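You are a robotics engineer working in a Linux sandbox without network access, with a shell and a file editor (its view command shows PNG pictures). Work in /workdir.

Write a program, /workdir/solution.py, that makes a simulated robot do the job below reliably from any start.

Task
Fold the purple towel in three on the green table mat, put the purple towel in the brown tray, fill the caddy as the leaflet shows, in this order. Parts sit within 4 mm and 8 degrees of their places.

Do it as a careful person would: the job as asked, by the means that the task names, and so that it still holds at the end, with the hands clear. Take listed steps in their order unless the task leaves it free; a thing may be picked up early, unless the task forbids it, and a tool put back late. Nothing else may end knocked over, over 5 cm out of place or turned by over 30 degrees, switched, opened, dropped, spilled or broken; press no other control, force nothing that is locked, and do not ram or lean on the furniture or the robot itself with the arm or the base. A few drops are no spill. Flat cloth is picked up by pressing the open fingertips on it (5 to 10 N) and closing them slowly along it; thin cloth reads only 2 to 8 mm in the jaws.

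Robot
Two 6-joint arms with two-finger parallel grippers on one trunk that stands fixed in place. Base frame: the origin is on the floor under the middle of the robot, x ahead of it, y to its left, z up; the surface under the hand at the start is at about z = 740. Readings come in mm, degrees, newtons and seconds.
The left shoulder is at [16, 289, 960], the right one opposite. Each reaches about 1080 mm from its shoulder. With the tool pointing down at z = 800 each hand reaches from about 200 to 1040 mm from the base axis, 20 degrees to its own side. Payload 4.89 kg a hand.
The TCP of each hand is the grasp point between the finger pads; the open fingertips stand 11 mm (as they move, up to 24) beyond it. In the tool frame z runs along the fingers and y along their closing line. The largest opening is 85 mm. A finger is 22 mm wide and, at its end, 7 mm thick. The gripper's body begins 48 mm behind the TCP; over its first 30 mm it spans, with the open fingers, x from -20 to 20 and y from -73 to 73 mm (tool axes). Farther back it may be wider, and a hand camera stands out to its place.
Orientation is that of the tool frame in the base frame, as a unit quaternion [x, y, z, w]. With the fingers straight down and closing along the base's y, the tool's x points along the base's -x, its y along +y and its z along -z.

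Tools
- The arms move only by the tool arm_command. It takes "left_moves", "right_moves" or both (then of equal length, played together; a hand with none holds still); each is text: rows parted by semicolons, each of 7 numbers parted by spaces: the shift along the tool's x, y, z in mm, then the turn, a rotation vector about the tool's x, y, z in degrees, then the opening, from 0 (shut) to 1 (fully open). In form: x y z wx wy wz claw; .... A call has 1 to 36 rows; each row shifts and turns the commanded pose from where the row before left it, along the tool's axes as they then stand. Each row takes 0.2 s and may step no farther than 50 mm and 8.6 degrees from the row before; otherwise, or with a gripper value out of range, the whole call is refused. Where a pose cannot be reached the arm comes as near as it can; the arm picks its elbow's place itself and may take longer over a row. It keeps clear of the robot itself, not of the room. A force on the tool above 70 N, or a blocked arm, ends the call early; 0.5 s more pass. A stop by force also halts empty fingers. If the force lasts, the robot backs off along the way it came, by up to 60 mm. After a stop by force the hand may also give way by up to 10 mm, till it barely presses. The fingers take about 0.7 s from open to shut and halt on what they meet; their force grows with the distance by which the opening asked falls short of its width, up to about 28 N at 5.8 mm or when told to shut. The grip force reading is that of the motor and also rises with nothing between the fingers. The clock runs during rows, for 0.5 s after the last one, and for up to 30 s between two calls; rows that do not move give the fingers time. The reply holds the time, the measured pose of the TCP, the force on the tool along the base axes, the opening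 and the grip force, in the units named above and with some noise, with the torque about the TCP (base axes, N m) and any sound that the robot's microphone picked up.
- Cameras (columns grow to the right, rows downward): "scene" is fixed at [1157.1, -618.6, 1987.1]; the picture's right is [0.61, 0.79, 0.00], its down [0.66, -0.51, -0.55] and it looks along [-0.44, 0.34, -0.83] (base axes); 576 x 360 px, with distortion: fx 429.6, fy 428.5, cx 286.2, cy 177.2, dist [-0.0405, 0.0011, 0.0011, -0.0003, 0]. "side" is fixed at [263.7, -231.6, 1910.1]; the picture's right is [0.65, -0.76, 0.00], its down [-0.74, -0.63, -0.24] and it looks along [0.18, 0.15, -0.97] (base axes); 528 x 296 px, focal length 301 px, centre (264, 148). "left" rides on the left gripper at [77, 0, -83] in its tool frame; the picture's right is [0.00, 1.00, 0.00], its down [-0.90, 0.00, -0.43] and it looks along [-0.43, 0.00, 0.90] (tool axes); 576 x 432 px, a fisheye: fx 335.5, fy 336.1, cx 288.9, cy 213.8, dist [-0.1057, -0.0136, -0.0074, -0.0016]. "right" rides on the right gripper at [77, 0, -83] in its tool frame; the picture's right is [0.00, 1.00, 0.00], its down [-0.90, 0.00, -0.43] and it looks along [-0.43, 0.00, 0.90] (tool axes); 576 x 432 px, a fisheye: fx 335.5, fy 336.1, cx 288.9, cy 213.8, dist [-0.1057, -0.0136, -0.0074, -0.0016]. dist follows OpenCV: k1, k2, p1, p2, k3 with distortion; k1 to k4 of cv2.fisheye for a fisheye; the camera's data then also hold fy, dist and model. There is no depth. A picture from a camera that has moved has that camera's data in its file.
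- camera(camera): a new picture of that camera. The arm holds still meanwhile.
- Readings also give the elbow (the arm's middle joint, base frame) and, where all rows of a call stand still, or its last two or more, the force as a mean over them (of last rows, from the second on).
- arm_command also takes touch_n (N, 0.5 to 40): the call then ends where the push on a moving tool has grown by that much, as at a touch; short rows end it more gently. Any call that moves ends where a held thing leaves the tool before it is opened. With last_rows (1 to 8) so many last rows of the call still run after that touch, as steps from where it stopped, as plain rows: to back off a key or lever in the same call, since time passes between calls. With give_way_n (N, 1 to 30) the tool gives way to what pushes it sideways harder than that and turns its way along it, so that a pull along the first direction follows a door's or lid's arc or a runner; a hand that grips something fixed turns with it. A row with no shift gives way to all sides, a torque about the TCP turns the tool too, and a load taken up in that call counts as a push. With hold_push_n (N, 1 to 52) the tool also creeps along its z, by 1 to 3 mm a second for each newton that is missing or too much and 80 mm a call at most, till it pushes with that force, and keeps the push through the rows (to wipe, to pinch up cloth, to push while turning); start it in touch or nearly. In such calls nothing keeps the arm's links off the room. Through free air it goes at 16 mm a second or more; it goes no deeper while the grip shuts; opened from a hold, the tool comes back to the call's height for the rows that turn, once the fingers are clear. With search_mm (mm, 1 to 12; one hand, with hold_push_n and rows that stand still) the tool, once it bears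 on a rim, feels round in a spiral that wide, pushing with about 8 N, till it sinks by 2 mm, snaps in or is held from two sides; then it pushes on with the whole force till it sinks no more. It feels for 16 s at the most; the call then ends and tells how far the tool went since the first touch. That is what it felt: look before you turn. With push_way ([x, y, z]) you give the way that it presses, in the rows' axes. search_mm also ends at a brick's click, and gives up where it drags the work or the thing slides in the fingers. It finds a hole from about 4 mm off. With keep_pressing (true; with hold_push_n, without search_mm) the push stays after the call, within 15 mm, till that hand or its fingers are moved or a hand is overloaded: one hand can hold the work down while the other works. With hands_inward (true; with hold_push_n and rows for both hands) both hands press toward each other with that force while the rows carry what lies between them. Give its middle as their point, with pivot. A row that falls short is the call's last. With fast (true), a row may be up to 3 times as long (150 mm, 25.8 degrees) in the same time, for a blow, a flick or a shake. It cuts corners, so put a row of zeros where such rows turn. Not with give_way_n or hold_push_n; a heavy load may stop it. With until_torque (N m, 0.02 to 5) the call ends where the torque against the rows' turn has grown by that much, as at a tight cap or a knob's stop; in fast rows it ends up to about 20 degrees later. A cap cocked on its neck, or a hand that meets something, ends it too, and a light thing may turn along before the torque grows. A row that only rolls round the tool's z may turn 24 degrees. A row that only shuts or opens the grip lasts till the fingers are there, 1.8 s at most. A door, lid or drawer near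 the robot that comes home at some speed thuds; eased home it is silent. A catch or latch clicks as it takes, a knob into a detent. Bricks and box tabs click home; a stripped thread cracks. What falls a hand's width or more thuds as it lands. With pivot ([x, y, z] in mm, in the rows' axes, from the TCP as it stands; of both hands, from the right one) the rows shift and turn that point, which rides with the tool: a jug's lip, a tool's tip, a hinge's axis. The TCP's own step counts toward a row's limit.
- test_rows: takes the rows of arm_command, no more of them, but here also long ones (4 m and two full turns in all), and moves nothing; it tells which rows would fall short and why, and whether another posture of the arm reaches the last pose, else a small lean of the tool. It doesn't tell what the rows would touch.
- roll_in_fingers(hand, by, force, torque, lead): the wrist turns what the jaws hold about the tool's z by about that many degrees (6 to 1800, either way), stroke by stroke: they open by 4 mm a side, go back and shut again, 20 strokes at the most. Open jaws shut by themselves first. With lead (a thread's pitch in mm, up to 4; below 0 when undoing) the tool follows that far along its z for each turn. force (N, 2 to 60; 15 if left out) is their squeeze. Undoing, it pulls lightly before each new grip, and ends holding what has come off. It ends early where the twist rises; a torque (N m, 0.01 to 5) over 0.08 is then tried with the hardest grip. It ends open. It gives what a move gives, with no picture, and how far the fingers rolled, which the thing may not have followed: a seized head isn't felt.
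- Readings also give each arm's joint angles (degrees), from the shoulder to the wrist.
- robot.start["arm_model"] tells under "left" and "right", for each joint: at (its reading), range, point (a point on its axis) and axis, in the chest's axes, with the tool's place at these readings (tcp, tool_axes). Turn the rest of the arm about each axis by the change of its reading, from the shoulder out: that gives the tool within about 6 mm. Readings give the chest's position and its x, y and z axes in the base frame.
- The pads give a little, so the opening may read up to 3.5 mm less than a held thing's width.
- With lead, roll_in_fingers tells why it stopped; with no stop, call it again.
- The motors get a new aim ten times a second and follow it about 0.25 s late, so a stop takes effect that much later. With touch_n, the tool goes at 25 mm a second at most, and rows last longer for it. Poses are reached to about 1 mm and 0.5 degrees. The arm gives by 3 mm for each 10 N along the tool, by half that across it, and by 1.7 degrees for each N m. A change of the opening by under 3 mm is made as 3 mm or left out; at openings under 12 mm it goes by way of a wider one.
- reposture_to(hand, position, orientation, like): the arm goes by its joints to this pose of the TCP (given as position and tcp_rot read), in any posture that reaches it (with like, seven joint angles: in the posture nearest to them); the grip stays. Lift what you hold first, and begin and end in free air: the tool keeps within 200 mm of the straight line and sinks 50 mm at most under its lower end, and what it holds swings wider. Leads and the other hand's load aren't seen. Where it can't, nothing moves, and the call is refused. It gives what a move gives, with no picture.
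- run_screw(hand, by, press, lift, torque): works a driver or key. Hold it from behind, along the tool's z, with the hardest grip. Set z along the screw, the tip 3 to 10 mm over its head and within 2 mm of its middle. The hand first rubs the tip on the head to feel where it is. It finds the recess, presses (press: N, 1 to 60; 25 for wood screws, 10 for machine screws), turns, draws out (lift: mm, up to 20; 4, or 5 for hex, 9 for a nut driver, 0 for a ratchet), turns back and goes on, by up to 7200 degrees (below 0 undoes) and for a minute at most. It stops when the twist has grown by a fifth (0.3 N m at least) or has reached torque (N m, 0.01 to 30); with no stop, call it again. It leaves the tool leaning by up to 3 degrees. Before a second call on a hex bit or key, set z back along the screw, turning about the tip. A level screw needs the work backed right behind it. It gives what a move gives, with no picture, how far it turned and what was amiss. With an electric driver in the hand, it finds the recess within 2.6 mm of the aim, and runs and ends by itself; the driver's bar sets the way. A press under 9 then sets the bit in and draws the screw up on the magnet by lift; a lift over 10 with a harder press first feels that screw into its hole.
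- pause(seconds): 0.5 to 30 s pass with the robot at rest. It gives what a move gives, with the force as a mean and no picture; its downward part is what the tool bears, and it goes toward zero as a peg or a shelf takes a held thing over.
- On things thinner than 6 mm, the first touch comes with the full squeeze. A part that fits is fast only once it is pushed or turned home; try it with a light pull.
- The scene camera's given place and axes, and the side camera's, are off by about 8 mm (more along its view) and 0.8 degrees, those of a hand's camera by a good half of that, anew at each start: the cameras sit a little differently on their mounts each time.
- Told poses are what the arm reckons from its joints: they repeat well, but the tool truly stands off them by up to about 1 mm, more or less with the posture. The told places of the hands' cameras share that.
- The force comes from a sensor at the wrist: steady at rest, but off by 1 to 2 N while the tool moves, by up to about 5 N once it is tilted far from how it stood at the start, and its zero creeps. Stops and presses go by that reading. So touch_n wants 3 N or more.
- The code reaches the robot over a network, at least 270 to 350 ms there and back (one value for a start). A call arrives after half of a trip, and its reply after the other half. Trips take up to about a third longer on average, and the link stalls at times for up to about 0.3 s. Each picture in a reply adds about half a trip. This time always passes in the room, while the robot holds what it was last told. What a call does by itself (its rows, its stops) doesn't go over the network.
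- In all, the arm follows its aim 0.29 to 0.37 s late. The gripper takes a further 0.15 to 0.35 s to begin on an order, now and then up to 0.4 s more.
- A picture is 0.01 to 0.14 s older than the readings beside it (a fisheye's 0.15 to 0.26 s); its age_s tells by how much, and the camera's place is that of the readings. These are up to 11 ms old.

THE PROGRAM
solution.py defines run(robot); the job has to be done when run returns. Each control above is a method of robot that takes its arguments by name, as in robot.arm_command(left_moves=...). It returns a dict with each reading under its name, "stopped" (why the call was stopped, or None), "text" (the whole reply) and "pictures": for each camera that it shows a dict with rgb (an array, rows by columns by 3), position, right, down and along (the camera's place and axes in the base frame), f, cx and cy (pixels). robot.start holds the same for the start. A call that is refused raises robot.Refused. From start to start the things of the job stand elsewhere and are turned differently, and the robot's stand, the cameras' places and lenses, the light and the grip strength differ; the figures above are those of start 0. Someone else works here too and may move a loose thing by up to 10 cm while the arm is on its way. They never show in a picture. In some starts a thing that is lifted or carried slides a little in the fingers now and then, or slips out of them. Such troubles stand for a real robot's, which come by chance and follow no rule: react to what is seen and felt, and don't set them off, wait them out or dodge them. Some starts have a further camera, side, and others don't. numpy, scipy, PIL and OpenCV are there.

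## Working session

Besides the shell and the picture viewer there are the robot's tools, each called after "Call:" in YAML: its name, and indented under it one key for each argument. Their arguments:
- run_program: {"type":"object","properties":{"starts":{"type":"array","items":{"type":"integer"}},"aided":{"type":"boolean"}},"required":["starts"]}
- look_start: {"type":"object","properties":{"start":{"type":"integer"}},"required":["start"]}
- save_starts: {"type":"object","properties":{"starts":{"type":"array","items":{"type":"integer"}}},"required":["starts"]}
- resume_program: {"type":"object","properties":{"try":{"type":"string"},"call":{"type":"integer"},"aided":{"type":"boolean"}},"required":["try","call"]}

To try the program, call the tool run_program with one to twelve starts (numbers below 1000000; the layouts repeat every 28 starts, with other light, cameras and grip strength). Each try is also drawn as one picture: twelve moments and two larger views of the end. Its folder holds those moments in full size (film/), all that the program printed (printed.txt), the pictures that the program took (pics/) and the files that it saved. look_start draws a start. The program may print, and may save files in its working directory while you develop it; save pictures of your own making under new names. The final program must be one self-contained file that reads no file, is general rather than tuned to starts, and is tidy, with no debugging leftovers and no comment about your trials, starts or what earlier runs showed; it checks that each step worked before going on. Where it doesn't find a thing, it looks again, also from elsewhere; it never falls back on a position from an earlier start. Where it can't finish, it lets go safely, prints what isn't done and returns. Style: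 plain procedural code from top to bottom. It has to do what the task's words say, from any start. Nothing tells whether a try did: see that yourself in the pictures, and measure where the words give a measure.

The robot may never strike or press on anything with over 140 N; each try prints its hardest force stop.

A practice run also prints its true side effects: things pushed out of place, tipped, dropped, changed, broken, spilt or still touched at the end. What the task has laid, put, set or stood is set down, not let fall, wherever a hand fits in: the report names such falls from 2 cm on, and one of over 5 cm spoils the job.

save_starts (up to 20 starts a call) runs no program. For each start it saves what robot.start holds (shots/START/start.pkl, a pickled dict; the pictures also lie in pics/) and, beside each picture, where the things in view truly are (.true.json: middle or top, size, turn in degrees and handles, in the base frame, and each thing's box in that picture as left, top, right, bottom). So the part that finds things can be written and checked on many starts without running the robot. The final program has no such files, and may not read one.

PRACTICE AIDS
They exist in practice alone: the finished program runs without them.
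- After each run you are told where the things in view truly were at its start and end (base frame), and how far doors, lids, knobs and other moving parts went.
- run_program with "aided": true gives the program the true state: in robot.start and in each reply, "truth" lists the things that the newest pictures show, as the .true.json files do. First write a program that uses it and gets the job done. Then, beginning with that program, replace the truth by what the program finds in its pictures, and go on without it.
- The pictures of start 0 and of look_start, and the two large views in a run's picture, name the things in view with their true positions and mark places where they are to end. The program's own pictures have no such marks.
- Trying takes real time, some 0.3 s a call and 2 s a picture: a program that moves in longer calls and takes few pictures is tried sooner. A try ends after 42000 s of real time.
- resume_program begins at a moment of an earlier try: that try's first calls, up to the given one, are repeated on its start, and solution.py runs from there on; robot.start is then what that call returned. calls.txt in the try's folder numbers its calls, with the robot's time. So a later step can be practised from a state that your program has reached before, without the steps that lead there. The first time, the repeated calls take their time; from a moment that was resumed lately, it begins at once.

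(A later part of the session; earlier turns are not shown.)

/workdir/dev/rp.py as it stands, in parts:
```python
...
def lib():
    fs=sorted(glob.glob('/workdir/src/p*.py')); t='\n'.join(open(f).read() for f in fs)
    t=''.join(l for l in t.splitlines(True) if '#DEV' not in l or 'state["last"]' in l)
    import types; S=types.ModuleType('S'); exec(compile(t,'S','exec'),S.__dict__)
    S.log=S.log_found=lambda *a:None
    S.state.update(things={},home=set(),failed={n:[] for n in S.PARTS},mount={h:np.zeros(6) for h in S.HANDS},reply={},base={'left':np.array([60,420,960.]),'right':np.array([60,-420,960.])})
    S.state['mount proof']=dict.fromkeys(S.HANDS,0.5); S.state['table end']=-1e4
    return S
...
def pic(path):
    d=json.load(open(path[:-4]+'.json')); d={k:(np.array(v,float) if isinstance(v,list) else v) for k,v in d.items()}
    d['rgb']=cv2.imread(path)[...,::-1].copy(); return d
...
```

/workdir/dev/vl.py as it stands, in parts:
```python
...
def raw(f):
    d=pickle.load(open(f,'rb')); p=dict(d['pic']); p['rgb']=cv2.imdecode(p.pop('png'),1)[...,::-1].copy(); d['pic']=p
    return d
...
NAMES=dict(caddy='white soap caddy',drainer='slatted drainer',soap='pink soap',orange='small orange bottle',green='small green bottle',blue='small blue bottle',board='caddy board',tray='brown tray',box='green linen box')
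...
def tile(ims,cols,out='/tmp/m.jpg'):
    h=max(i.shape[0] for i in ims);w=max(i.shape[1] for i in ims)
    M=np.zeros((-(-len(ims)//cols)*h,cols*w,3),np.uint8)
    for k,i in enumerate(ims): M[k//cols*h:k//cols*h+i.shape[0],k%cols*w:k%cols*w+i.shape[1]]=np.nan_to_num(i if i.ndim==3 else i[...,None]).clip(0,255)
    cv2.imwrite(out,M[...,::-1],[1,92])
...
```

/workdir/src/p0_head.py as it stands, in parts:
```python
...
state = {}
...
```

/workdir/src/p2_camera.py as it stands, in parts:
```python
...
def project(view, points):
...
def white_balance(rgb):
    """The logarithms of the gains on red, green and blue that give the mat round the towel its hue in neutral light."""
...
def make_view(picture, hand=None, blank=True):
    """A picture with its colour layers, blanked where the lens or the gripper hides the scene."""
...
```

Call:
run_program:
  starts: [3268,3123,2074,1314]
  aided: true

```text
start 3268: the program ran to its end; ended at 703 s after 310 calls; force stops 0; side effects: none; picture: runs/076_start3268/film.png
truly, at the start (base frame, mm): purple towel middle [505.0, -209.0, 743.0], its own corners [[349.0, -433.0, 744.0], [647.0, -436.0, 743.0], [655.0, 6.0, 743.0], [357.0, 9.0, 743.0]], 100% lying open; green table mat top [505.0, -210.0, 740.0], turned -90.0 degrees; tray top [525.0, -615.0, 745.0], turned -96.0 degrees; white soap caddy middle [597.0, 37.0, 759.0], turned 174.0 degrees; slatted drainer middle [357.0, 200.0, 756.0], turned 4.0 degrees; pink soap middle [372.0, 80.0, 757.0], turned 0.0 degrees; small orange bottle middle [379.0, -16.0, 781.0], turned 141.0 degrees; small green bottle middle [486.0, 78.0, 784.0], turned -18.0 degrees; small blue bottle middle [585.0, 190.0, 784.0], turned 51.0 degrees; caddy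 board middle [490.0, 135.0, 744.0], turned -90.0 degrees; brown tray middle [525.0, -615.0, 754.0], turned -96.0 degrees; leaflet middle [873.0, -125.0, 873.0], turned -77.0 degrees; green linen box middle [669.0, 314.0, 775.0], turned -92.0 degrees
truly, at the end (base frame, mm): purple towel middle [523.0, -623.0, 761.0], its own corners [[384.0, -531.0, 752.0], [675.0, -585.0, 769.0], [648.0, -697.0, 754.0], [384.0, -644.0, 753.0]], 28% lying open; green table mat top [505.0, -210.0, 740.0], turned -90.0 degrees; tray top [525.0, -615.0, 745.0], turned -96.0 degrees; white soap caddy middle [597.0, 36.0, 758.0], turned 175.0 degrees; slatted drainer middle [600.0, 60.0, 767.0], turned -6.0 degrees; pink soap middle [600.0, 58.0, 784.0], turned -6.0 degrees; small orange bottle middle [638.0, -6.0, 788.0], turned 133.0 degrees; small green bottle middle [593.0, -2.0, 788.0], turned -8.0 degrees; small blue bottle middle [549.0, 2.0, 789.0], turned 73.0 degrees; brown tray middle [525.0, -615.0, 754.0], turned -96.0 degrees; green linen box middle [669.0, 314.0, 775.0], turned -92.0 degrees; caddy board middle [490.0, 135.0, 744.0], turned -90.0 degrees
Done: the towel lies folded in the tray and the caddy is filled.

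start 3123: the program ran to its end; ended at 491 s after 224 calls; force stops 0; side effects: none; picture: runs/076_start3123/film.png
truly, at the start (base frame, mm): purple towel middle [405.0, -159.0, 743.0], its own corners [[249.0, -383.0, 744.0], [547.0, -386.0, 743.0], [552.0, 56.0, 744.0], [258.0, 59.0, 743.0]], 100% lying open; green table mat top [405.0, -160.0, 740.0], turned -90.0 degrees; tray top [404.0, -529.0, 745.0], turned -82.0 degrees; white soap caddy middle [482.0, 185.0, 759.0], turned -90.0 degrees; slatted drainer middle [249.0, 244.0, 756.0], turned -72.0 degrees; pink soap middle [318.0, 133.0, 757.0], turned 83.0 degrees; small orange bottle middle [462.0, 83.0, 762.0], turned -78.0 degrees; small green bottle middle [358.0, 195.0, 784.0], turned 97.0 degrees; small blue bottle middle [350.0, 247.0, 784.0], turned -90.0 degrees; caddy board middle [390.0, 185.0, 744.0], turned -90.0 degrees; green linen box middle [559.0, 371.0, 775.0], turned -92.0 degrees; leaflet middle [752.0, -44.0, 873.0], turned -76.0 degrees; brown tray middle [404.0, -529.0, 754.0], turned -82.0 degrees; teal t-shirt middle [740.0, -663.0, 770.0], its own corners (two of the hem, then the upper outer ends) [[686.0, -679.0, 741.0], [699.0, -616.0, 741.0], [722.0, -567.0, 741.0], [785.0, -680.0, 741.0]], the middle of its top edge [728.0, -612.0, 773.0], 21% lying open
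truly, at the end (base frame, mm): purple towel middle [399.0, -523.0, 760.0], its own corners [[236.0, -473.0, 748.0], [528.0, -431.0, 754.0], [541.0, -563.0, 757.0], [265.0, -579.0, 754.0]], 31% lying open; green table mat top [405.0, -160.0, 740.0], turned -90.0 degrees; tray top [404.0, -529.0, 745.0], turned -82.0 degrees; white soap caddy middle [483.0, 185.0, 759.0], turned -90.0 degrees; slatted drainer middle [458.0, 184.0, 765.0], turned -90.0 degrees; pink soap middle [459.0, 184.0, 782.0], turned 90.0 degrees; small orange bottle middle [516.0, 230.0, 793.0], turned -139.0 degrees; small green bottle middle [517.0, 185.0, 793.0], turned 110.0 degrees; small blue bottle middle [516.0, 141.0, 793.0], turned -149.0 degrees; brown tray middle [404.0, -529.0, 754.0], turned -82.0 degrees; green linen box middle [559.0, 371.0, 775.0], turned -92.0 degrees; caddy board middle [390.0, 185.0, 744.0], turned -90.0 degrees; teal t-shirt middle [740.0, -663.0, 770.0], its own corners (two of the hem, then the upper outer ends) [[686.0, -679.0, 741.0], [699.0, -616.0, 741.0], [722.0, -567.0, 741.0], [785.0, -680.0, 741.0]], the middle of its top edge [728.0, -612.0, 773.0], 21% lying open
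Done: the towel lies folded in the tray and the caddy is filled.

start 2074: the program ran to its end; ended at 704 s after 330 calls; force stops 0; side effects: none; picture: runs/076_start2074/film.png
truly, at the start (base frame, mm): purple towel middle [605.0, -159.0, 743.0], its own corners [[449.0, -383.0, 744.0], [747.0, -386.0, 743.0], [755.0, 56.0, 745.0], [457.0, 59.0, 743.0]], 100% lying open; green table mat top [605.0, -160.0, 740.0], turned -90.0 degrees; tray top [602.0, -544.0, 745.0], turned -79.0 degrees; white soap caddy middle [710.0, 136.0, 759.0], turned 154.0 degrees; slatted drainer middle [444.0, 288.0, 754.0], turned -74.0 degrees; pink soap middle [517.0, 29.0, 755.0], turned -8.0 degrees; small orange bottle middle [491.0, 98.0, 784.0], turned 84.0 degrees; small green bottle middle [586.0, 100.0, 784.0], turned -100.0 degrees; small blue bottle middle [613.0, 267.0, 784.0], turned 24.0 degrees; caddy board middle [577.0, 182.0, 744.0], turned -90.0 degrees; green linen box middle [750.0, 372.0, 775.0], turned -89.0 degrees; brown tray middle [602.0, -544.0, 754.0], turned -79.0 degrees
truly, at the end (base frame, mm): purple towel middle [606.0, -538.0, 757.0], its own corners [[448.0, -488.0, 763.0], [723.0, -450.0, 748.0], [756.0, -548.0, 754.0], [470.0, -610.0, 759.0]], 32% lying open; green table mat top [605.0, -160.0, 740.0], turned -90.0 degrees; tray top [602.0, -544.0, 745.0], turned -79.0 degrees; white soap caddy middle [710.0, 136.0, 759.0], turned 154.0 degrees; slatted drainer middle [721.0, 157.0, 765.0], turned -26.0 degrees; pink soap middle [721.0, 158.0, 782.0], turned -26.0 degrees; small orange bottle middle [736.0, 85.0, 793.0], turned 90.0 degrees; small green bottle middle [696.0, 105.0, 793.0], turned -109.0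 degrees; small blue bottle middle [655.0, 124.0, 793.0], turned 14.0 degrees; brown tray middle [602.0, -544.0, 754.0], turned -79.0 degrees; green linen box middle [750.0, 372.0, 775.0], turned -89.0 degrees; caddy board middle [577.0, 182.0, 744.0], turned -90.0 degrees
Done: the towel lies folded in the tray and the caddy is filled.

start 1314: the program ran to its end; ended at 588 s after 265 calls; force stops 0; side effects: none; picture: runs/076_start1314/film.png
truly, at the start (base frame, mm): purple towel middle [455.0, -259.0, 743.0], its own corners [[299.0, -483.0, 744.0], [597.0, -486.0, 743.0], [605.0, -44.0, 745.0], [307.0, -41.0, 743.0]], 100% lying open; green table mat top [455.0, -260.0, 740.0], turned -90.0 degrees; tray top [459.0, -665.0, 745.0], turned -104.0 degrees; white soap caddy middle [557.0, 11.0, 759.0], turned -86.0 degrees; slatted drainer middle [356.0, 166.0, 756.0], turned 17.0 degrees; pink soap middle [351.0, -58.0, 755.0], turned -148.0 degrees; small orange bottle middle [455.0, -47.0, 781.0], turned -158.0 degrees; small green bottle middle [325.0, 10.0, 784.0], turned -95.0 degrees; small blue bottle middle [525.0, 132.0, 784.0], turned 57.0 degrees; caddy board middle [440.0, 85.0, 744.0], turned -90.0 degrees; leaflet middle [821.0, -173.0, 873.0], turned -75.0 degrees; brown tray middle [459.0, -665.0, 754.0], turned -104.0 degrees; green linen box middle [611.0, 267.0, 775.0], turned -87.0 degrees
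truly, at the end (base frame, mm): purple towel middle [454.0, -668.0, 757.0], its own corners [[323.0, -564.0, 748.0], [607.0, -640.0, 780.0], [569.0, -766.0, 756.0], [306.0, -682.0, 754.0]], 33% lying open; green table mat top [455.0, -260.0, 740.0], turned -90.0 degrees; tray top [459.0, -665.0, 745.0], turned -104.0 degrees; white soap caddy middle [557.0, 11.0, 759.0], turned -86.0 degrees; slatted drainer middle [532.0, 9.0, 765.0], turned 95.0 degrees; pink soap middle [532.0, 9.0, 782.0], turned 94.0 degrees; small orange bottle middle [587.0, 58.0, 793.0], turned 143.0 degrees; small green bottle middle [591.0, 13.0, 793.0], turned -88.0 degrees; small blue bottle middle [594.0, -31.0, 793.0], turned 32.0 degrees; brown tray middle [459.0, -665.0, 754.0], turned -104.0 degrees; green linen box middle [611.0, 267.0, 775.0], turned -87.0 degrees
Done: the towel lies folded in the tray and the caddy is filled.
```

```bash
cd /workdir && for s in 3268 2074 1314 3123; do echo == $s; grep -E "^(PINCH|SLIDE|HANG|PICK|PLACE|CARRY|GRASP|FINAL|NO WAY|mount)|detect caddy|NOT FOUND" runs/076_start$s/log.txt | cut -c1-70 | tr '\n' ';' | cut -c1-2600; echo; grep -m2 "caddy again" runs/076_start$s/log.txt; done
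```

```text
== 3268
   detect caddy [(1.0, 1.0)];mount [0.44, 1.11, 4.93, -0.56, 0.34, 0.27];PICK orange left (np.float64(8.186654839123298), array([-0.,  0., -1.];PLACE orange False [463.5 148.7 748.1] [-0.  0. -1.] -14.76;PINCH 1 [-131.   124.3] [197.1 178.6] 25;SLIDE -1 43 159.89 202.89;PINCH 1 [-131.2  123.3] [196.2 204.6] 10;SLIDE -1 28 131.57 159.57;PINCH 1 [-130.9  123.2] [192.8 196.9] 0;PINCH -1 [-130.9  126.1] [-131.8 -131.8] 55;SLIDE 1 73 105.43 178.43;PINCH -1 [-128.4  126.2] [-133.  -130.2] 0;CARRY -1 [ 516.4 -163.9  740. ] [-0.7  0.1 -0.7];HANGS [[67, 37, 325], [185, 57, 62], [151, -61, 70], [76, -30, 321]];PICK drainer left (np.float64(17.532430059806476), array([ 0. , -0.1, ;PLACE drainer True [599.5  61.1 757.5] [ 0.   0.1 -1. ] -5.68;PICK soap left (np.float64(12.378854368843847), array([ 0., -0., -1.]);GRASP FAILED True 26.8;PICK soap left (np.float64(22.38568749155821), array([ 0., -0., -1.]),;   NOT FOUND soap [433.0, 92.0, 757.0];PICK soap left (np.float64(27.47099944044208), array([ 0.2,  0. , -1. ;PLACE soap True [599.2  59.7 773.4] [ 0.2  0.  -1. ] -6.37;PLACE soap False [385.6  83.5 748.1] [ 0.2 -0.  -1. ] -0.0;PICK soap left (np.float64(12.409113918682243), array([ 0., -0., -1.]);PLACE soap True [599.   59.8 773.4] [ 0.   0.1 -1. ] -5.6;PICK green left (np.float64(8.06947290333512), array([ 0., -0., -1.]),;PLACE green True [593.6   2.  754.4] [-0.   0.1 -1. ] -5.53;PICK blue left (np.float64(10.937100081966472), array([-0., -0., -1.]);PLACE blue True [548.8   6.2 754.5] [ 0.   0.1 -1. ] -20.62;PICK orange left (np.float64(8.175760372301195), array([ 0., -0., -1.];PLACE orange True [638.4  -2.9 754.3] [ 0.   0.1 -1. ] -20.49;FINAL drainer [ -0.9 -24.2   9. ] tilt 6 6 yaw -1.0;FINAL soap [ -1.1 -22.2  26. ] tilt 6 6 yaw -1.0;FINAL green [ 0.7 38.2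 30. ] tilt 6 6 yaw -3.0;FINAL blue [44.9 38.1 31. ] tilt 6 6 yaw 78.0;FINAL orange [-44.5  38.3  30. ] tilt 6 6 yaw -42.0;

   caddy again 0.64 [ 0.5 -2.7 -0. ]
   caddy again 0.81 [ 0.1 -0.8 -0. ]
== 2074
   detect caddy [(0.73, 1.0)];mount [-0.4, -1.21, -4.75, -0.1, 0.34, 0.33];PICK soap left (np.float64(23.086837295058878), array([-0.,  0., -1.]);PLACE soap False [537.4 181.9 748.1] [-0.  0. -1.] -90.0;PINCH 1 [-127.2  126.9] [193.2 211. ] 40;SLIDE -1 58 144.09 202.09;PINCH 1 [-130.8  125.4] [197.1 201.4] 0;PINCH 1 [-125.6  130.6] [132.7 133.5] 0;HANG 1 330.38;PINCH -1 [-131.5  122.6] [-133.  -133.6] 0;CARRY 1 [593.7 -52.3 740. ] [ 0.8  0.2 -0.5];HANGS [[-153, 70, 60], [-69, 40, 315], [-72, -20, 333], [-148, -35, 58;PICK drainer left (np.float64(19.96389873086435), array([ 0. , -0.1, -;PLACE drainer True [720.8 158.6 757. ] [ 0.  0. -1.] -25.63;CARRY FAILED;PICK drainer left (np.float64(16.09906653876693), array([ 0.,  0., -1.;PICK drainer left (np.float64(17.66458036837502), array([ 0.2, -0.3, -;PLACE drainer True [720.6 158.7 757. ] [ 0.  0. -1.] -25.56;PICK soap left (np.float64(12.387353151175526), array([ 0., -0., -1.]);GRASP FAILED False 58.0;PICK soap left (np.float64(22.408551012662418), array([ 0., -0., -1.]);   NOT FOUND soap [625.0, 227.0, 757.0];   NOT FOUND soap [625.0, 227.0, 757.0];   NOT FOUND soap [625.0, 227.0, 757.0];   NOT FOUND soap [625.0, 227.0, 757.0];   NOT FOUND soap [625.0, 227.0, 757.0];PICK soap left (np.float64(37.48926941726109), array([-0., -0., -1.]),;PLACE soap True [720.5 158.4 773. ] [ 0.  0. -1.] -115.51;PICK green left (np.float64(8.128450711686973), array([ 0., -0., -1.]);PLACE green True [694.8 105.1 757.1] [-0.  0. -1.] -25.51;PICK blue left (np.float64(9.285117527497569), array([ 0.,  0., -1.]),;PLACE blue True [654.5 124.5 757.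 ] [ 0.  0. -1.] -10.93;PICK orange left (np.float64(8.098756274763106), array([-0., -0., -1.];PLACE orange True [735.7  85.6 757.1] [ 0.  0. -1.] -10.44;FINAL drainer [ -0.7 -23.7   6. ] tilt 0 0 yaw 0.0;FINAL soap [ -0.2 -24.6  23. ] tilt 0 0 yaw 0.0;FINAL green [-1. 34. 34.] tilt 0 0 yaw -83.0;FINAL blue [44.2 34.9 34. ] tilt 0 0 yaw 40.0;FINAL orange [-45.7  34.4  34. ] tilt 0 0 yaw -64.0;

   caddy again 0.74 [ 0.7 -1.3  0. ]
   caddy again 0.93 [0.2 0.  0. ]
== 1314
   detect caddy [(0.9, 1.0)];mount [0.87, 4.1, 5.2, 0.17, 0.35, -0.14];PICK orange left (np.float64(8.12020749055031), array([-0., -0., -1.]);PLACE orange False [427.3  20.  748.1] [ 0. -0. -1.] -29.88;PICK soap left (np.float64(19.830053549055815), array([ 0., -0., -1.]);PLACE soap False [375.3  72.  748.1] [-0.  0. -1.] -90.0;PINCH 1 [-132.1  123.9] [197.8 199.4] 30;SLIDE -1 48 97.69 145.69;PINCH 1 [-132.4  123.8] [194.6 200.7] 0;PINCH -1 [-130.4  126.3] [-130.2 -132.3] 85;SLIDE 1 103 105.03 208.03;PINCH -1 [-131.3  123. ] [-133.1 -133.2] 0;CARRY -1 [ 459.  -145.1  740. ] [-0.7  0.2 -0.7];HANGS [[69, 28, 327], [181, 60, 66], [162, -68, 73], [73, -27, 315]];PICK drainer left (np.float64(18.607986618105063), array([ 0. , -0.1, ;PLACE drainer True [532.2   9.1 758.1] [-0. -0. -1.] 94.43;PICK soap left (np.float64(12.399986244803857), array([ 0.,  0., -1.]);PLACE soap True [532.6   8.9 774.1] [-0. -0. -1.] -85.46;PICK green left (np.float64(8.153858257048604), array([-0., -0., -1.]);PLACE green True [591.   13.6 757.6] [-0.  0. -1.] -10.33;PICK blue left (np.float64(8.182437143200213), array([ 0.,  0., -1.]),;PLACE blue True [594.5 -31.1 757.5] [-0.  0. -1.] -70.5;PICK orange left (np.float64(8.19821967274499), array([-0.,  0., -1.]);PLACE orange True [587.6  58.5 757.7] [-0.  0. -1.] -70.62;FINAL drainer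 [  0.3 -25.1   6. ] tilt 0 0 yaw 1.0;FINAL soap [  0.3 -25.1  23. ] tilt 0 0 yaw 0.0;FINAL green [ 0.4 34.1 34. ] tilt 0 0 yaw -2.0;FINAL blue [44.5 34.  34. ] tilt 0 0 yaw -62.0;FINAL orange [-44.8  33.2  34. ] tilt 0 0 yaw 49.0;

   caddy again 0.73 [1.3 1.  0. ]
   caddy again 0.9 [-0.  -0.1 -0. ]
== 3123
   detect caddy [(0.72, 1.0)];mount [-0.02, 3.61, -10.72, 0.34, -0.36, 0.12];PICK orange left (np.float64(13.89512978592791), array([-0.1, -0.6, -0;PLACE orange False [377.8 120.4 748. ] [-0.   0.6 -0.8] -88.18;PINCH 1 [-131.7  124.6] [198.5 201.7] 0;PINCH -1 [-131.6  122.8] [-132.6 -129.8] 0;CARRY -1 [ 412.3 -106.3  740. ] [-0.9 -0.1 -0.5];HANGS [[66, 28, 336], [175, 65, 65], [134, -57, 69], [77, -28, 332]];PICK drainer left (np.float64(59.770021173569106), array([-0.1,  0.4, ;PLACE drainer True [457.6 185.1 758.3] [-0.   0.4 -0.9] -90.37;PICK soap left (np.float64(32.81418717911709), array([ 0.,  0., -1.]),;PLACE soap True [458.5 185.  774.3] [-0.  0. -1.] 0.2;PICK green left (np.float64(10.086895868478141), array([ 0.,  0., -1.];PLACE green True [517.1 185.3 757.7] [-0. -0. -1.] -44.71;PICK blue left (np.float64(8.259953339175272), array([-0. ,  0.1, -1. ;PLACE blue True [517.4 140.3 757.5] [-0.  0. -1.] -74.67;PICK orange left (np.float64(8.212957885224856), array([ 0., -0., -1.];PLACE orange True [517.1 230.1 757.8] [-0.  0. -1.] -74.79;FINAL drainer [  1. -25.   6.] tilt 0 0 yaw 0.0;FINAL soap [  1. -24.  23.] tilt 0 0 yaw 0.0;FINAL green [ 0. 34. 34.] tilt 0 0 yaw 20.0;FINAL blue [44. 33. 34.] tilt 0 0 yaw -59.0;FINAL orange [-45.  33.  34.] tilt 0 0 yaw -49.0;

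   caddy again 0.67 [-1.1 -0.1  0. ]
   caddy again 0.89 [ 0.1 -0.1  0. ]
```

View /workdir/runs/076_start3268/film.png

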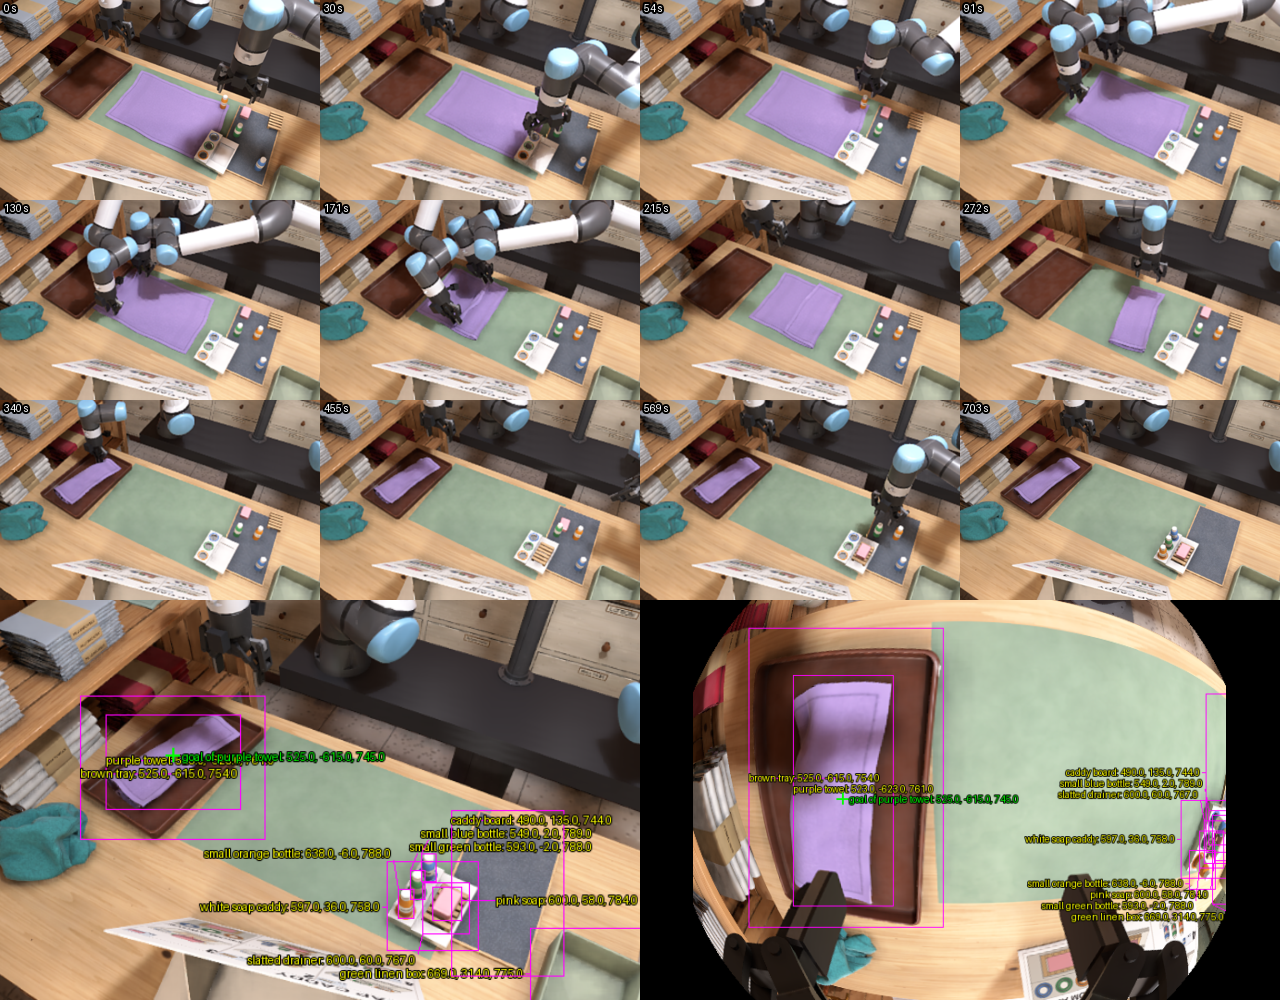

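```bash
cd /workdir && sed -n '/^PICK soap/,$p' runs/076_start2074/log.txt | sed -n '/GRASP FAILED/,/PLACE soap/p' | cut -c1-170 | head -70; echo; sed -n '/^PICK soap/,/PICK green/p' runs/076_start3268/log.txt | cut -c1-170 | grep -v "view " | head -80
```

```text
GRASP FAILED False 58.0
   t=462.1 l [535.7 181.3 879. ] e [-0.7 -0.6  0.1] F [ 0.   0.7 -0.6] w 58.0   
   t=464.4 l [714.5 133.3 916.4] e [ 0.2 -0.3 -0.8] F [0.  0.3 0.6] w 85.3   
   view 55 left [0.02]
   t=469.3 l [707.2 113.9 916.9] e [ 0.1  0.1 -0.3] F [0.1 0.1 0.2] w 85.3   
   view 56 left [0.01]
   caddy again 0.88 [-0.1  0.1  0. ]
   found caddy [709.7 135.8 759.3] tilt 0.45 yaw 154.43 ERR [-0.3 -0.2  0.3] dtilt 0.45 dyaw 0.43
PICK soap left (np.float64(22.408551012662418), array([ 0., -0., -1.]), np.float64(-90.10688765828023), (56, 78))
   t=472.7 l [537.   83.4 875.5] e [-0.3 -0.3  0.5] F [ 0.1  1.4 -0.1] w 85.3   
   view 57 left [0.06]
   t=475.5 l [537.5 162.9 875.3] e [0.  0.2 0.3] F [ 0.6 -0.4 -0.1] w 85.3   
   view 58 left [0.04]
   detect soap [(0.91, 1.0), (0.5, 1.0), (0.38, 0.99), (0.5, 0.78), (0.25, 0.76), (0.01, 0.95)]
   NOT FOUND soap [625.0, 227.0, 757.0]
   t=478.8 l [ 583.8   52.4 1015.5] e [-0.4 -0.  -0.3] F [-1.7  1.7 -0.3] w 85.3   
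   view 59 left [0.14, 0.05]
   t=484.9 l [ 584.5  309.  1015.7] e [ 0.3 -0.  -0.1] F [ 0.4 -1.4  0.1] w 85.3   
   view 60 left [0.05]
   detect soap [(0.82, 1.0), (0.25, 1.0), (0.48, 0.98), (0.42, 0.79), (0.29, 0.74)]
   NOT FOUND soap [625.0, 227.0, 757.0]
   t=489.1 l [ 673.4  180.7 1015.7] e [-0.6 -0.  -0.1] F [0.6 0.2 0.2] w 85.3   
   view 61 left [0.04]
   detect soap [(0.78, 1.0), (0.5, 1.0), (0.24, 0.88), (0.32, 0.85), (0.28, 0.84)]
   NOT FOUND soap [625.0, 227.0, 757.0]
   t=493.5 l [ 506.5 -151.1 1035.2] e [-0.6 -0.5 -0.2] F [0.3 1.  0.3] w 85.3   
   view 62 left [0.02]
   t=499.0 l [ 523.9   58.1 1015.6] e [-0.3 -0.9 -0.2] F [ 0.3 -0.9  0.3] w 85.3   
   view 63 left [0.05]
   detect soap [(0.4, 1.0), (0.42, 0.94), (0.33, 0.81), (0.44, 0.81), (0.52, 1.0), (0.47, 0.93), (0.43, 0.81), (0.47, 0.76)]
   NOT FOUND soap [625.0, 227.0, 757.0]
   t=503.2 l [ 613.9  -70.3 1015. ] e [-0.1 -1.  -0.8] F [ 0.6  0.2 -0.7] w 85.3   
   view 64 left [0.01]
   detect soap [(0.5, 1.0), (0.34, 0.84), (0.33, 0.77), (0.5, 0.72), (0.46, 1.0), (0.46, 0.78)]
   NOT FOUND soap [625.0, 227.0, 757.0]
   t=507.4 l [ 524.3  252.  1015.4] e [ 0.1 -0.4 -0.4] F [-0.6  0.6 -0.3] w 85.3   
   view 65 left [0.04]
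   t=512.9 l [ 524.1  508.1 1015.2] e [-0.1 -0.9 -0.6] F [ 0.9 -0.8 -0.2] w 85.3   
   view 66 left [0.04]
   detect soap [(0.65, 1.0), (0.5, 1.0), (0.5, 0.84), (0.33, 0.82), (0.34, 0.79)]
   found soap [624.2 226.6 757.6] tilt 0.06 yaw -1.12 ERR [-0.8 -0.4  0.6] dtilt 0.06 dyaw -0.12
   t=517.2 l [714.  132.5 916.4] e [-0.2 -1.2 -0.8] F [-0.1  0.6  0. ] w 85.3   
   view 67 left [0.03]
   t=522.1 l [706.9 113.1 916.8] e [-0.1 -0.8 -0.4] F [-0.5  0.5  0.4] w 85.3   
   view 68 left [0.05]
   caddy again 0.87 [0.1 0.1 0. ]
   found caddy [709.8 135.9 759.3] tilt 0.45 yaw 154.49 ERR [-0.2 -0.1  0.3] dtilt 0.45 dyaw 0.49
PICK soap left (np.float64(37.48926941726109), array([-0., -0., -1.]), np.float64(-91.11586771576366), (56, 66))
   t=526.7 l [622.2 128.5 874.7] e [-0.1 -0.7 -0.3] F [-0.5  1.3  0. ] w 85.3   
   view 69 left [0.04]
   t=529.6 l [623.8 208.1 874.9] e [-0.  -0.9 -0.1] F [ 0.2 -0.6  0.1] w 85.3   
   view 70 left [0.09]
   detect soap [(0.87, 1.0), (0.25, 0.61), (0.43, 1.0), (0.23, 0.92), (0.33, 0.9), (0.26, 0.89), (0.87, 0.95)]
   found soap [623.9 226.6 758.4] tilt 0.06 yaw -0.54 ERR [-1.1 -0.4  1.4] dtilt 0.06 dyaw 0.46
   t=532.8 l [624.1 225.8 874.4] e [ 0.1 -0.8 -0.6] F [-0.2  0.   0.1] w 66.1   
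   t=534.8 l [623.8 225.5 806.5] e [-0.2 -1.1 -0.4] F [ 0.1 -0.1  0.5] w 66.1   
   view 71 left [0.11, 0.06]
   last look 0.64 [0.3 0.3 0. ]
   t=540.0 l [623.8 226.2 774.2] e [-0.1 -0.4 -0.1] F [ 0.   0.7 -0.1] w 66.1 {'touch_n': 5}  
   t=543.0 l [623.8 226.2 774.5] e [-0.1 -0.4  0.2] F [-0.5  0.4  1.1] w 56.0   
PLACE soap True [720.5 158.4 773. ] [ 0.  0. -1.] -115.51

PICK soap left (np.float64(12.378854368843847), array([ 0., -0., -1.]), np.float64(-0.2643203894519146), (36, 58))
   t=412.1 l [469.3  80.5 874.6] e [-0.1  0.8 -0.4] F [ 0.7 -1.1  1.6] w 85.2   
   t=415.1 l [387.8  81.5 874.4] e [-0.2  1.4 -0.6] F [ 1.5 -0.2 -0.9] w 85.2   
   detect soap [(0.91, 1.0), (0.44, 1.0), (0.4, 0.72), (0.91, 0.95)]
   found soap [371.7  80.1 757.7] tilt 0.24 yaw 0.18 ERR [-0.3  0.1  0.7] dtilt 0.24 dyaw 0.18
   t=417.6 l [371.2  81.5 874.1] e [-0.1  1.2 -0.9] F [ 0.9  0.4 -0.7] w 58.0   
   t=419.6 l [371.9  81.3 807.8] e [ 0.4  1.1 -0.3] F [0.3 0.2 0.8] w 58.0   
   last look 0.97 [-0.2  0.1  0. ]
   t=424.5 l [371.5  79.9 776.8] e [-0.1 -0.2  0. ] F [ 1.4 -0.2 -0.1] w 58.0 {'touch_n': 5}  
   t=428.1 l [371.5  79.9 776.8] e [-0.1 -0.2  0. ] F [ 1.4 -0.2 -0.1] w 26.8   
GRASP FAILED True 26.8
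   t=431.8 l [370.8  80.2 875.3] e [-0.5 -0.1  0.3] F [ 0.6 -0.3  0.2] w 58.0   
   t=434.3 l [604.8  32.3 916. ] e [-0.4 -0.1  0.3] F [ 0.9 -0.9 -1. ] w 84.8   
   t=439.4 l [597.5  12.1 915.9] e [-0.5 -0.6  0.2] F [ 1.7 -0.8  0.4] w 84.8   
   caddy again 0.69 [-0.2 -0.1 -0. ]
   found caddy [596.7  35.7 758.5] tilt 3.46 yaw 174.32 ERR [-0.3 -0.3  0.5] dtilt -2.54 dyaw -0.68
PICK soap left (np.float64(22.38568749155821), array([ 0., -0., -1.]), np.float64(-89.8210936444776), (56, 78))
   t=442.9 l [371.7 -17.4 875.4] e [-0.3 -0.1  0.4] F [ 2.   0.2 -0.2] w 84.8   
   t=445.9 l [371.5  62.1 874.7] e [-0.2 -0.5 -0.3] F [ 1.  -1.  -0.3] w 84.8   
   detect soap [(0.82, 1.0), (0.21, 1.0), (0.18, 0.98), (0.13, 0.92), (0.42, 0.89), (0.03, 0.95)]
   NOT FOUND soap [433.0, 92.0, 757.0]
   t=449.4 l [ 417.   -47.9 1016.1] e [-1.4  0.3  0.3] F [ 1.5  0.4 -0.2] w 84.8   
   t=454.9 l [ 417.7  208.8 1014.9] e [-0.7  0.4 -0.9] F [ 0.9 -1.2  0.4] w 84.8   
   detect soap [(0.72, 1.0), (0.49, 1.0), (0.4, 0.88), (0.58, 0.84), (0.51, 0.82)]
   found soap [432.5  91.9 758.9] tilt 0.13 yaw 0.89 ERR [-0.5 -0.1  1.9] dtilt 0.13 dyaw -0.11
   t=458.6 l [603.9  31.6 916.1] e [-1.  -0.7  0.4] F [ 0.9 -0.1 -0.6] w 84.8   
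   t=463.5 l [596.7  12.5 916. ] e [-1.1 -0.1  0.3] F [ 0.7 -0.4 -0.6] w 84.8   
   caddy again 0.68 [ 0.1 -0.1 -0. ]
   found caddy [596.8  35.7 758.5] tilt 3.46 yaw 174.36 ERR [-0.2 -0.3  0.5] dtilt -2.54 dyaw -0.64
PICK soap left (np.float64(27.47099944044208), array([ 0.2,  0. , -1. ]), np.float64(0.8874930055260004), (36, 58))
   t=468.4 l [528.8  92.9 875.2] e [-0.7 -0.5  0.2] F [ 0.4 -0.5  1.3] w 84.8   
   t=471.3 l [450.2  92.  874.6] e [-0.3 -0.2 -0.4] F [ 1.4  0.  -1. ] w 84.8   
   detect soap [(0.96, 1.0), (0.45, 1.0), (0.45, 0.82), (0.96, 0.95)]
   found soap [432.9  91.5 758.4] tilt 0.2 yaw 0.84 ERR [-0.1 -0.5  1.4] dtilt 0.2 dyaw -0.16
   t=474.3 l [407.1  91.4 874.7] e [-0.3  0.2 -0.3] F [ 1.5 -0.1 -1.3] w 58.0   
   t=476.2 l [420.2  91.  813. ] e [-0.6 -0.3 -0.1] F [ 1.8 -0.1 -0.8] w 58.0   
   last look 1.0 [-0.4 -0.1  0. ]
   t=481.2 l [428.6  91.6 778.7] e [ 0.5  0.2 -0.5] F [ 1.3  0.  -0.5] w 58.0 {'touch_n': 5}  
   t=484.8 l [428.5  91.6 778.8] e [ 0.4  0.2 -0.4] F [1.3 0.6 0.6] w 36.0   
PLACE soap True [599.2  59.7 773.4] [ 0.2  0.  -1. ] -6.37
   t=487.9 l [595.4  58.7 830.6] e [ 0.5  0.4 -0.8] F [ 0.8  0.3 -1.4] w 36.0   
   in hand 0.9 [ 2.  -0.1  5.7] [0.  1.2 0. ]
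   felt soap [599.5  59.6 810.4] tilt 3.44 yaw -5.4 ERR [ 0.5 -0.4  6.4] dtilt -0.56 dyaw -0.4
   seen soap [598.9  59.9 804.3] tilt 3.68 yaw -5.33 ERR [-0.1 -0.1  0.3] dtilt -0.32 dyaw -0.33
   caddy again 0.47 [-1.1  0.9 -0. ]
   found caddy [595.7  36.6 758.5] tilt 3.46 yaw 174.31 ERR [-1.3  0.6  0.5] dtilt -2.54 dyaw -0.69
PLACE soap False [385.6  83.5 748.1] [ 0.2 -0.  -1. ] -0.0
   t=493.1 l [381.   84.  806.8] e [-0.4  0.5  0.7] F [ 1.  -0.4 -0.6] w 36.0   
   in hand 0.96 [ 1.6 -0.1  5.7] [-0.   0.6 -0. ]
   felt soap [385.3  83.9 786.1] tilt 0.32 yaw -0.44 ERR [ 0.3 -0.1  6.1] dtilt -0.68 dyaw -0.44
   seen soap [384.9  83.9 780.2] tilt 0.89 yaw -0.44 ERR [-0.1 -0.1  0.2] dtilt -0.11 dyaw -0.44
   t=497.1 l [381.4  83.5 790.7] e [-0.  -0.1 -0.3] F [ 0.8 -0.6 -0.5] w 36.0   
   t=499.1 l [381.7  83.5 784.1] e [ 0.3 -0.1  9.1] F [ 1.6  0.4 -0.4] w 36.0 {'touch_n': 4} stopped in row 6 (left hand): the force on the tool changed by as much as was
   set down True 0.15
   t=501.8 l [381.7  83.5 784.1] e [ 0.  -0.1 -0.2] F [ 1.2  0.7 -0.4] w 36.0   
   t=505.2 l [361.2  83.5 875. ] e [ 0.  -0.1  0. ] F [ 1.7 -0.2 -1.9] w 46.0   
   t=507.7 l [605.5  33.2 915.5] e [ 0.5  0.9 -0.2] F [ 1.2 -0.1 -0.2] w 84.8   
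   t=512.8 l [598.7  13.2 915.5] e [ 0.9  0.7 -0.2] F [ 1.2 -0.7 -0.3] w 84.8   
   caddy again 0.68 [-0.2  0.1 -0. ]
   found caddy [596.7  35.8 758.5] tilt 3.46 yaw 174.41 ERR [-0.3 -0.2  0.5] dtilt -2.54 dyaw -0.59
PICK soap left (np.float64(12.409113918682243), array([ 0., -0., -1.]), np.float64(0.11392398352804671), (36, 58))
   t=517.3 l [483.8  84.4 874.8] e [ 0.4  0.7 -0.2] F [ 1.  -1.1  1.6] w 84.8   
   t=520.4 l [404.2  84.1 874.7] e [ 0.6  0.5 -0.3] F [ 0.8 -0.6 -0.4] w 84.8   
   detect soap [(0.94, 1.0), (0.54, 1.0), (0.46, 0.72), (0.94, 0.95)]
   found soap [386.1  83.4 758.2] tilt 0.21 yaw -179.94 ERR [ 0.1 -0.6  1.2] dtilt 0.21 dyaw 0.06
   t=523.4 l [386.2  83.1 874.5] e [ 0.5 -0.1 -0.5] F [ 1.4 -0.1 -0.6] w 58.0   
   t=525.4 l [386.4  83.3 808.3] e [ 0.5 -0.  -0.3] F [ 1.  -0.2  0.1] w 58.0   
   last look 0.95 [-0.5  0.3  0. ]
   t=530.3 l [385.3  83.5 777.5] e [-0.7  0.1  0.2] F [ 1.8 -0.6  0.7] w 58.0 {'touch_n': 5}  
   t=534.0 l [385.3  83.5 777.6] e [-0.7  0.1  0.3] F [ 1.8 -0.2  0.8] w 36.0   
PLACE soap True [599.   59.8 773.4] [ 0.   0.1 -1. ] -5.6
   t=538.1 l [597.6  58.3 829.5] e [-0.6  0.2 -0.8] F [ 1.1  0.3 -0.2] w 36.0   
   in hand 0.94 [ 0.4 -0.1  1. ] [-0.  -0.5 -0. ]
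   felt soap [598.4  59.4 810.2] tilt 3.56 yaw 174.39 ERR [0.4 0.4 1.2] dtilt -0.44 dyaw 0.39
   seen soap [597.9  59.4 809.2] tilt 3.56 yaw 174.36 ERR [-0.1  0.4  0.2] dtilt -0.44 dyaw 0.36
   caddy again 0.54 [-0.2  0.  -0. ]
   found caddy [596.4  35.8 758.5] tilt 3.46 yaw 173.69 ERR [-0.6 -0.2  0.5] dtilt -2.54 dyaw -1.31
   t=543.1 l [598.5  57.3 809.7] e [ 0.3 -0.4  0.4] F [ 1.4 -0.4 -0.3] w 36.0   
   t=545.2 l [599.4  57.8 803.6] e [ 1.2 -0.5  4.3] F [ 1.7 -1.5  1.5] w 36.0 {'touch_n': 4} stopped in row 6 (left hand): the force on the tool changed by as much as was
   set down True 1.48
```

```bash
cd /workdir && cat dev/lay.py | head -30; python3 dev/lay.py 076_start2074:57:pink:soap 076_start2074:58:pink:soap 076_start2074:59:pink:soap 076_start2074:60:pink:soap 076_start2074:61:pink:soap; ls -t /tmp/*.png | head -2
```

```text
# usage: lay.py run:view:layer[:name] ...   -> pics/a.jpg
import sys; sys.path.insert(0,'/workdir/dev')
from bench import *
from vl import tile
import re
ims=[]
for a in sys.argv[1:]:
    r,k,layer,*n=a.split(':'); s=int(r.split('start')[1])
    v,d=getview('/workdir/runs/%s/v%03d.pkl'%(r,int(k)),s,'none')
    for im in (v['rgb'],np.dstack([v[layer]*255]*3)):
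        im=np.nan_to_num(im)
        if n:
            c=S.project(v,np.array(d['truth'][NAMES[n[0]]]['centre'])).astype(int); print(a,v['rgb'][c[1]-2:c[1]+3,c[0]-2:c[0]+3].mean((0,1)),S.state['gains'])
            im=np.pad(im,((90,90),(120,120),(0,0)))[c[1]:c[1]+180,c[0]:c[0]+240]
        ims.append(cv2.resize(im,(384,288)))
tile(ims,4,'/workdir/pics/a.jpg')
/tmp/m.png
/tmp/a.pngTraceback (most recent call last):
  File "/workdir/dev/lay.py", line 9, in <module>
    v,d=getview('/workdir/runs/%s/v%03d.pkl'%(r,int(k)),s,'none')
        ~~~~~~~^^^^^^^^^^^^^^^^^^^^^^^^^^^^^^^^^^^^^^^^^^^^^^^^^^
  File "/workdir/dev/bench.py", line 11, in getview
    d=raw(f); h=d['cam']; p,R=d['tool']; c=COND[cond]; now=CAST[start,h]
                                                           ~~~~^^^^^^^^^
KeyError: (2074, 'left')
```

```bash
cd /workdir && cat > dev/lv.py <<'E'
# logged views with the program's own white balance.  lv.py run:view:layer[:name] ... -> /tmp/a.png
import sys; sys.path.insert(0,'/workdir/dev')
from rp import *
from vl import raw,NAMES,tile
import warnings; warnings.simplefilter('ignore')
S=lib()
def getview(run,k):
    run='/workdir/runs/'+run; d=raw(run+'/v%03d.pkl'%int(k)); h=d['cam']; p,R=d['tool']
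    S.state['reply']={h+'_position':p,h+'_tcp_rot':S.Rotation.from_matrix(R).as_quat(),h+'_width':d['opening']}
    S.state['mount'][h]=d['mount']; S.state.setdefault('gains',{})[h]=S.white_balance(pic(run+'/pics/000_%s.png'%h)['rgb'])
    return S.make_view(d['pic'],h),d
if __name__=='__main__':
    ims=[]
    for a in sys.argv[1:]:
        r,k,layer,*n=a.split(':'); v,d=getview(r,k)
        for im in (v['rgb'],np.dstack([v[layer]*255]*3)):
            im=np.nan_to_num(im)
            if n:
                c=S.project(v,np.array(d['truth'][NAMES[n[0]]]['centre'])).astype(int); print(a,v['rgb'][c[1]-2:c[1]+3,c[0]-2:c[0]+3].mean((0,1)),S.state['gains'])
                im=np.pad(im,((90,90),(120,120),(0,0)))[c[1]:c[1]+180,c[0]:c[0]+240]
            ims.append(cv2.resize(im,(320,240)))
    tile(ims,4,'/tmp/a.png')
E
python3 dev/lv.py 076_start2074:57:pink:soap 076_start2074:58:pink:soap 076_start2074:59:pink:soap 076_start2074:60:pink:soap 076_start2074:61:pink:soap 076_start2074:65:pink:soap | uniq
```

```text
076_start2074:57:pink:soap [254.4 251.4 246.6] {'left': array([0. , 0.1, 0.1], dtype=float32)}
076_start2074:58:pink:soap [253.6 229.  226. ] {'left': array([0. , 0.1, 0.1], dtype=float32)}
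076_start2074:59:pink:soap [254.9 253.4 249. ] {'left': array([0. , 0.1, 0.1], dtype=float32)}
076_start2074:60:pink:soap [254.8 254.6 251.9] {'left': array([0. , 0.1, 0.1], dtype=float32)}
076_start2074:61:pink:soap [254.9 254.8 254.2] {'left': array([0. , 0.1, 0.1], dtype=float32)}
076_start2074:65:pink:soap [254.1 247.2 243.7] {'left': array([0. , 0.1, 0.1], dtype=float32)}
```

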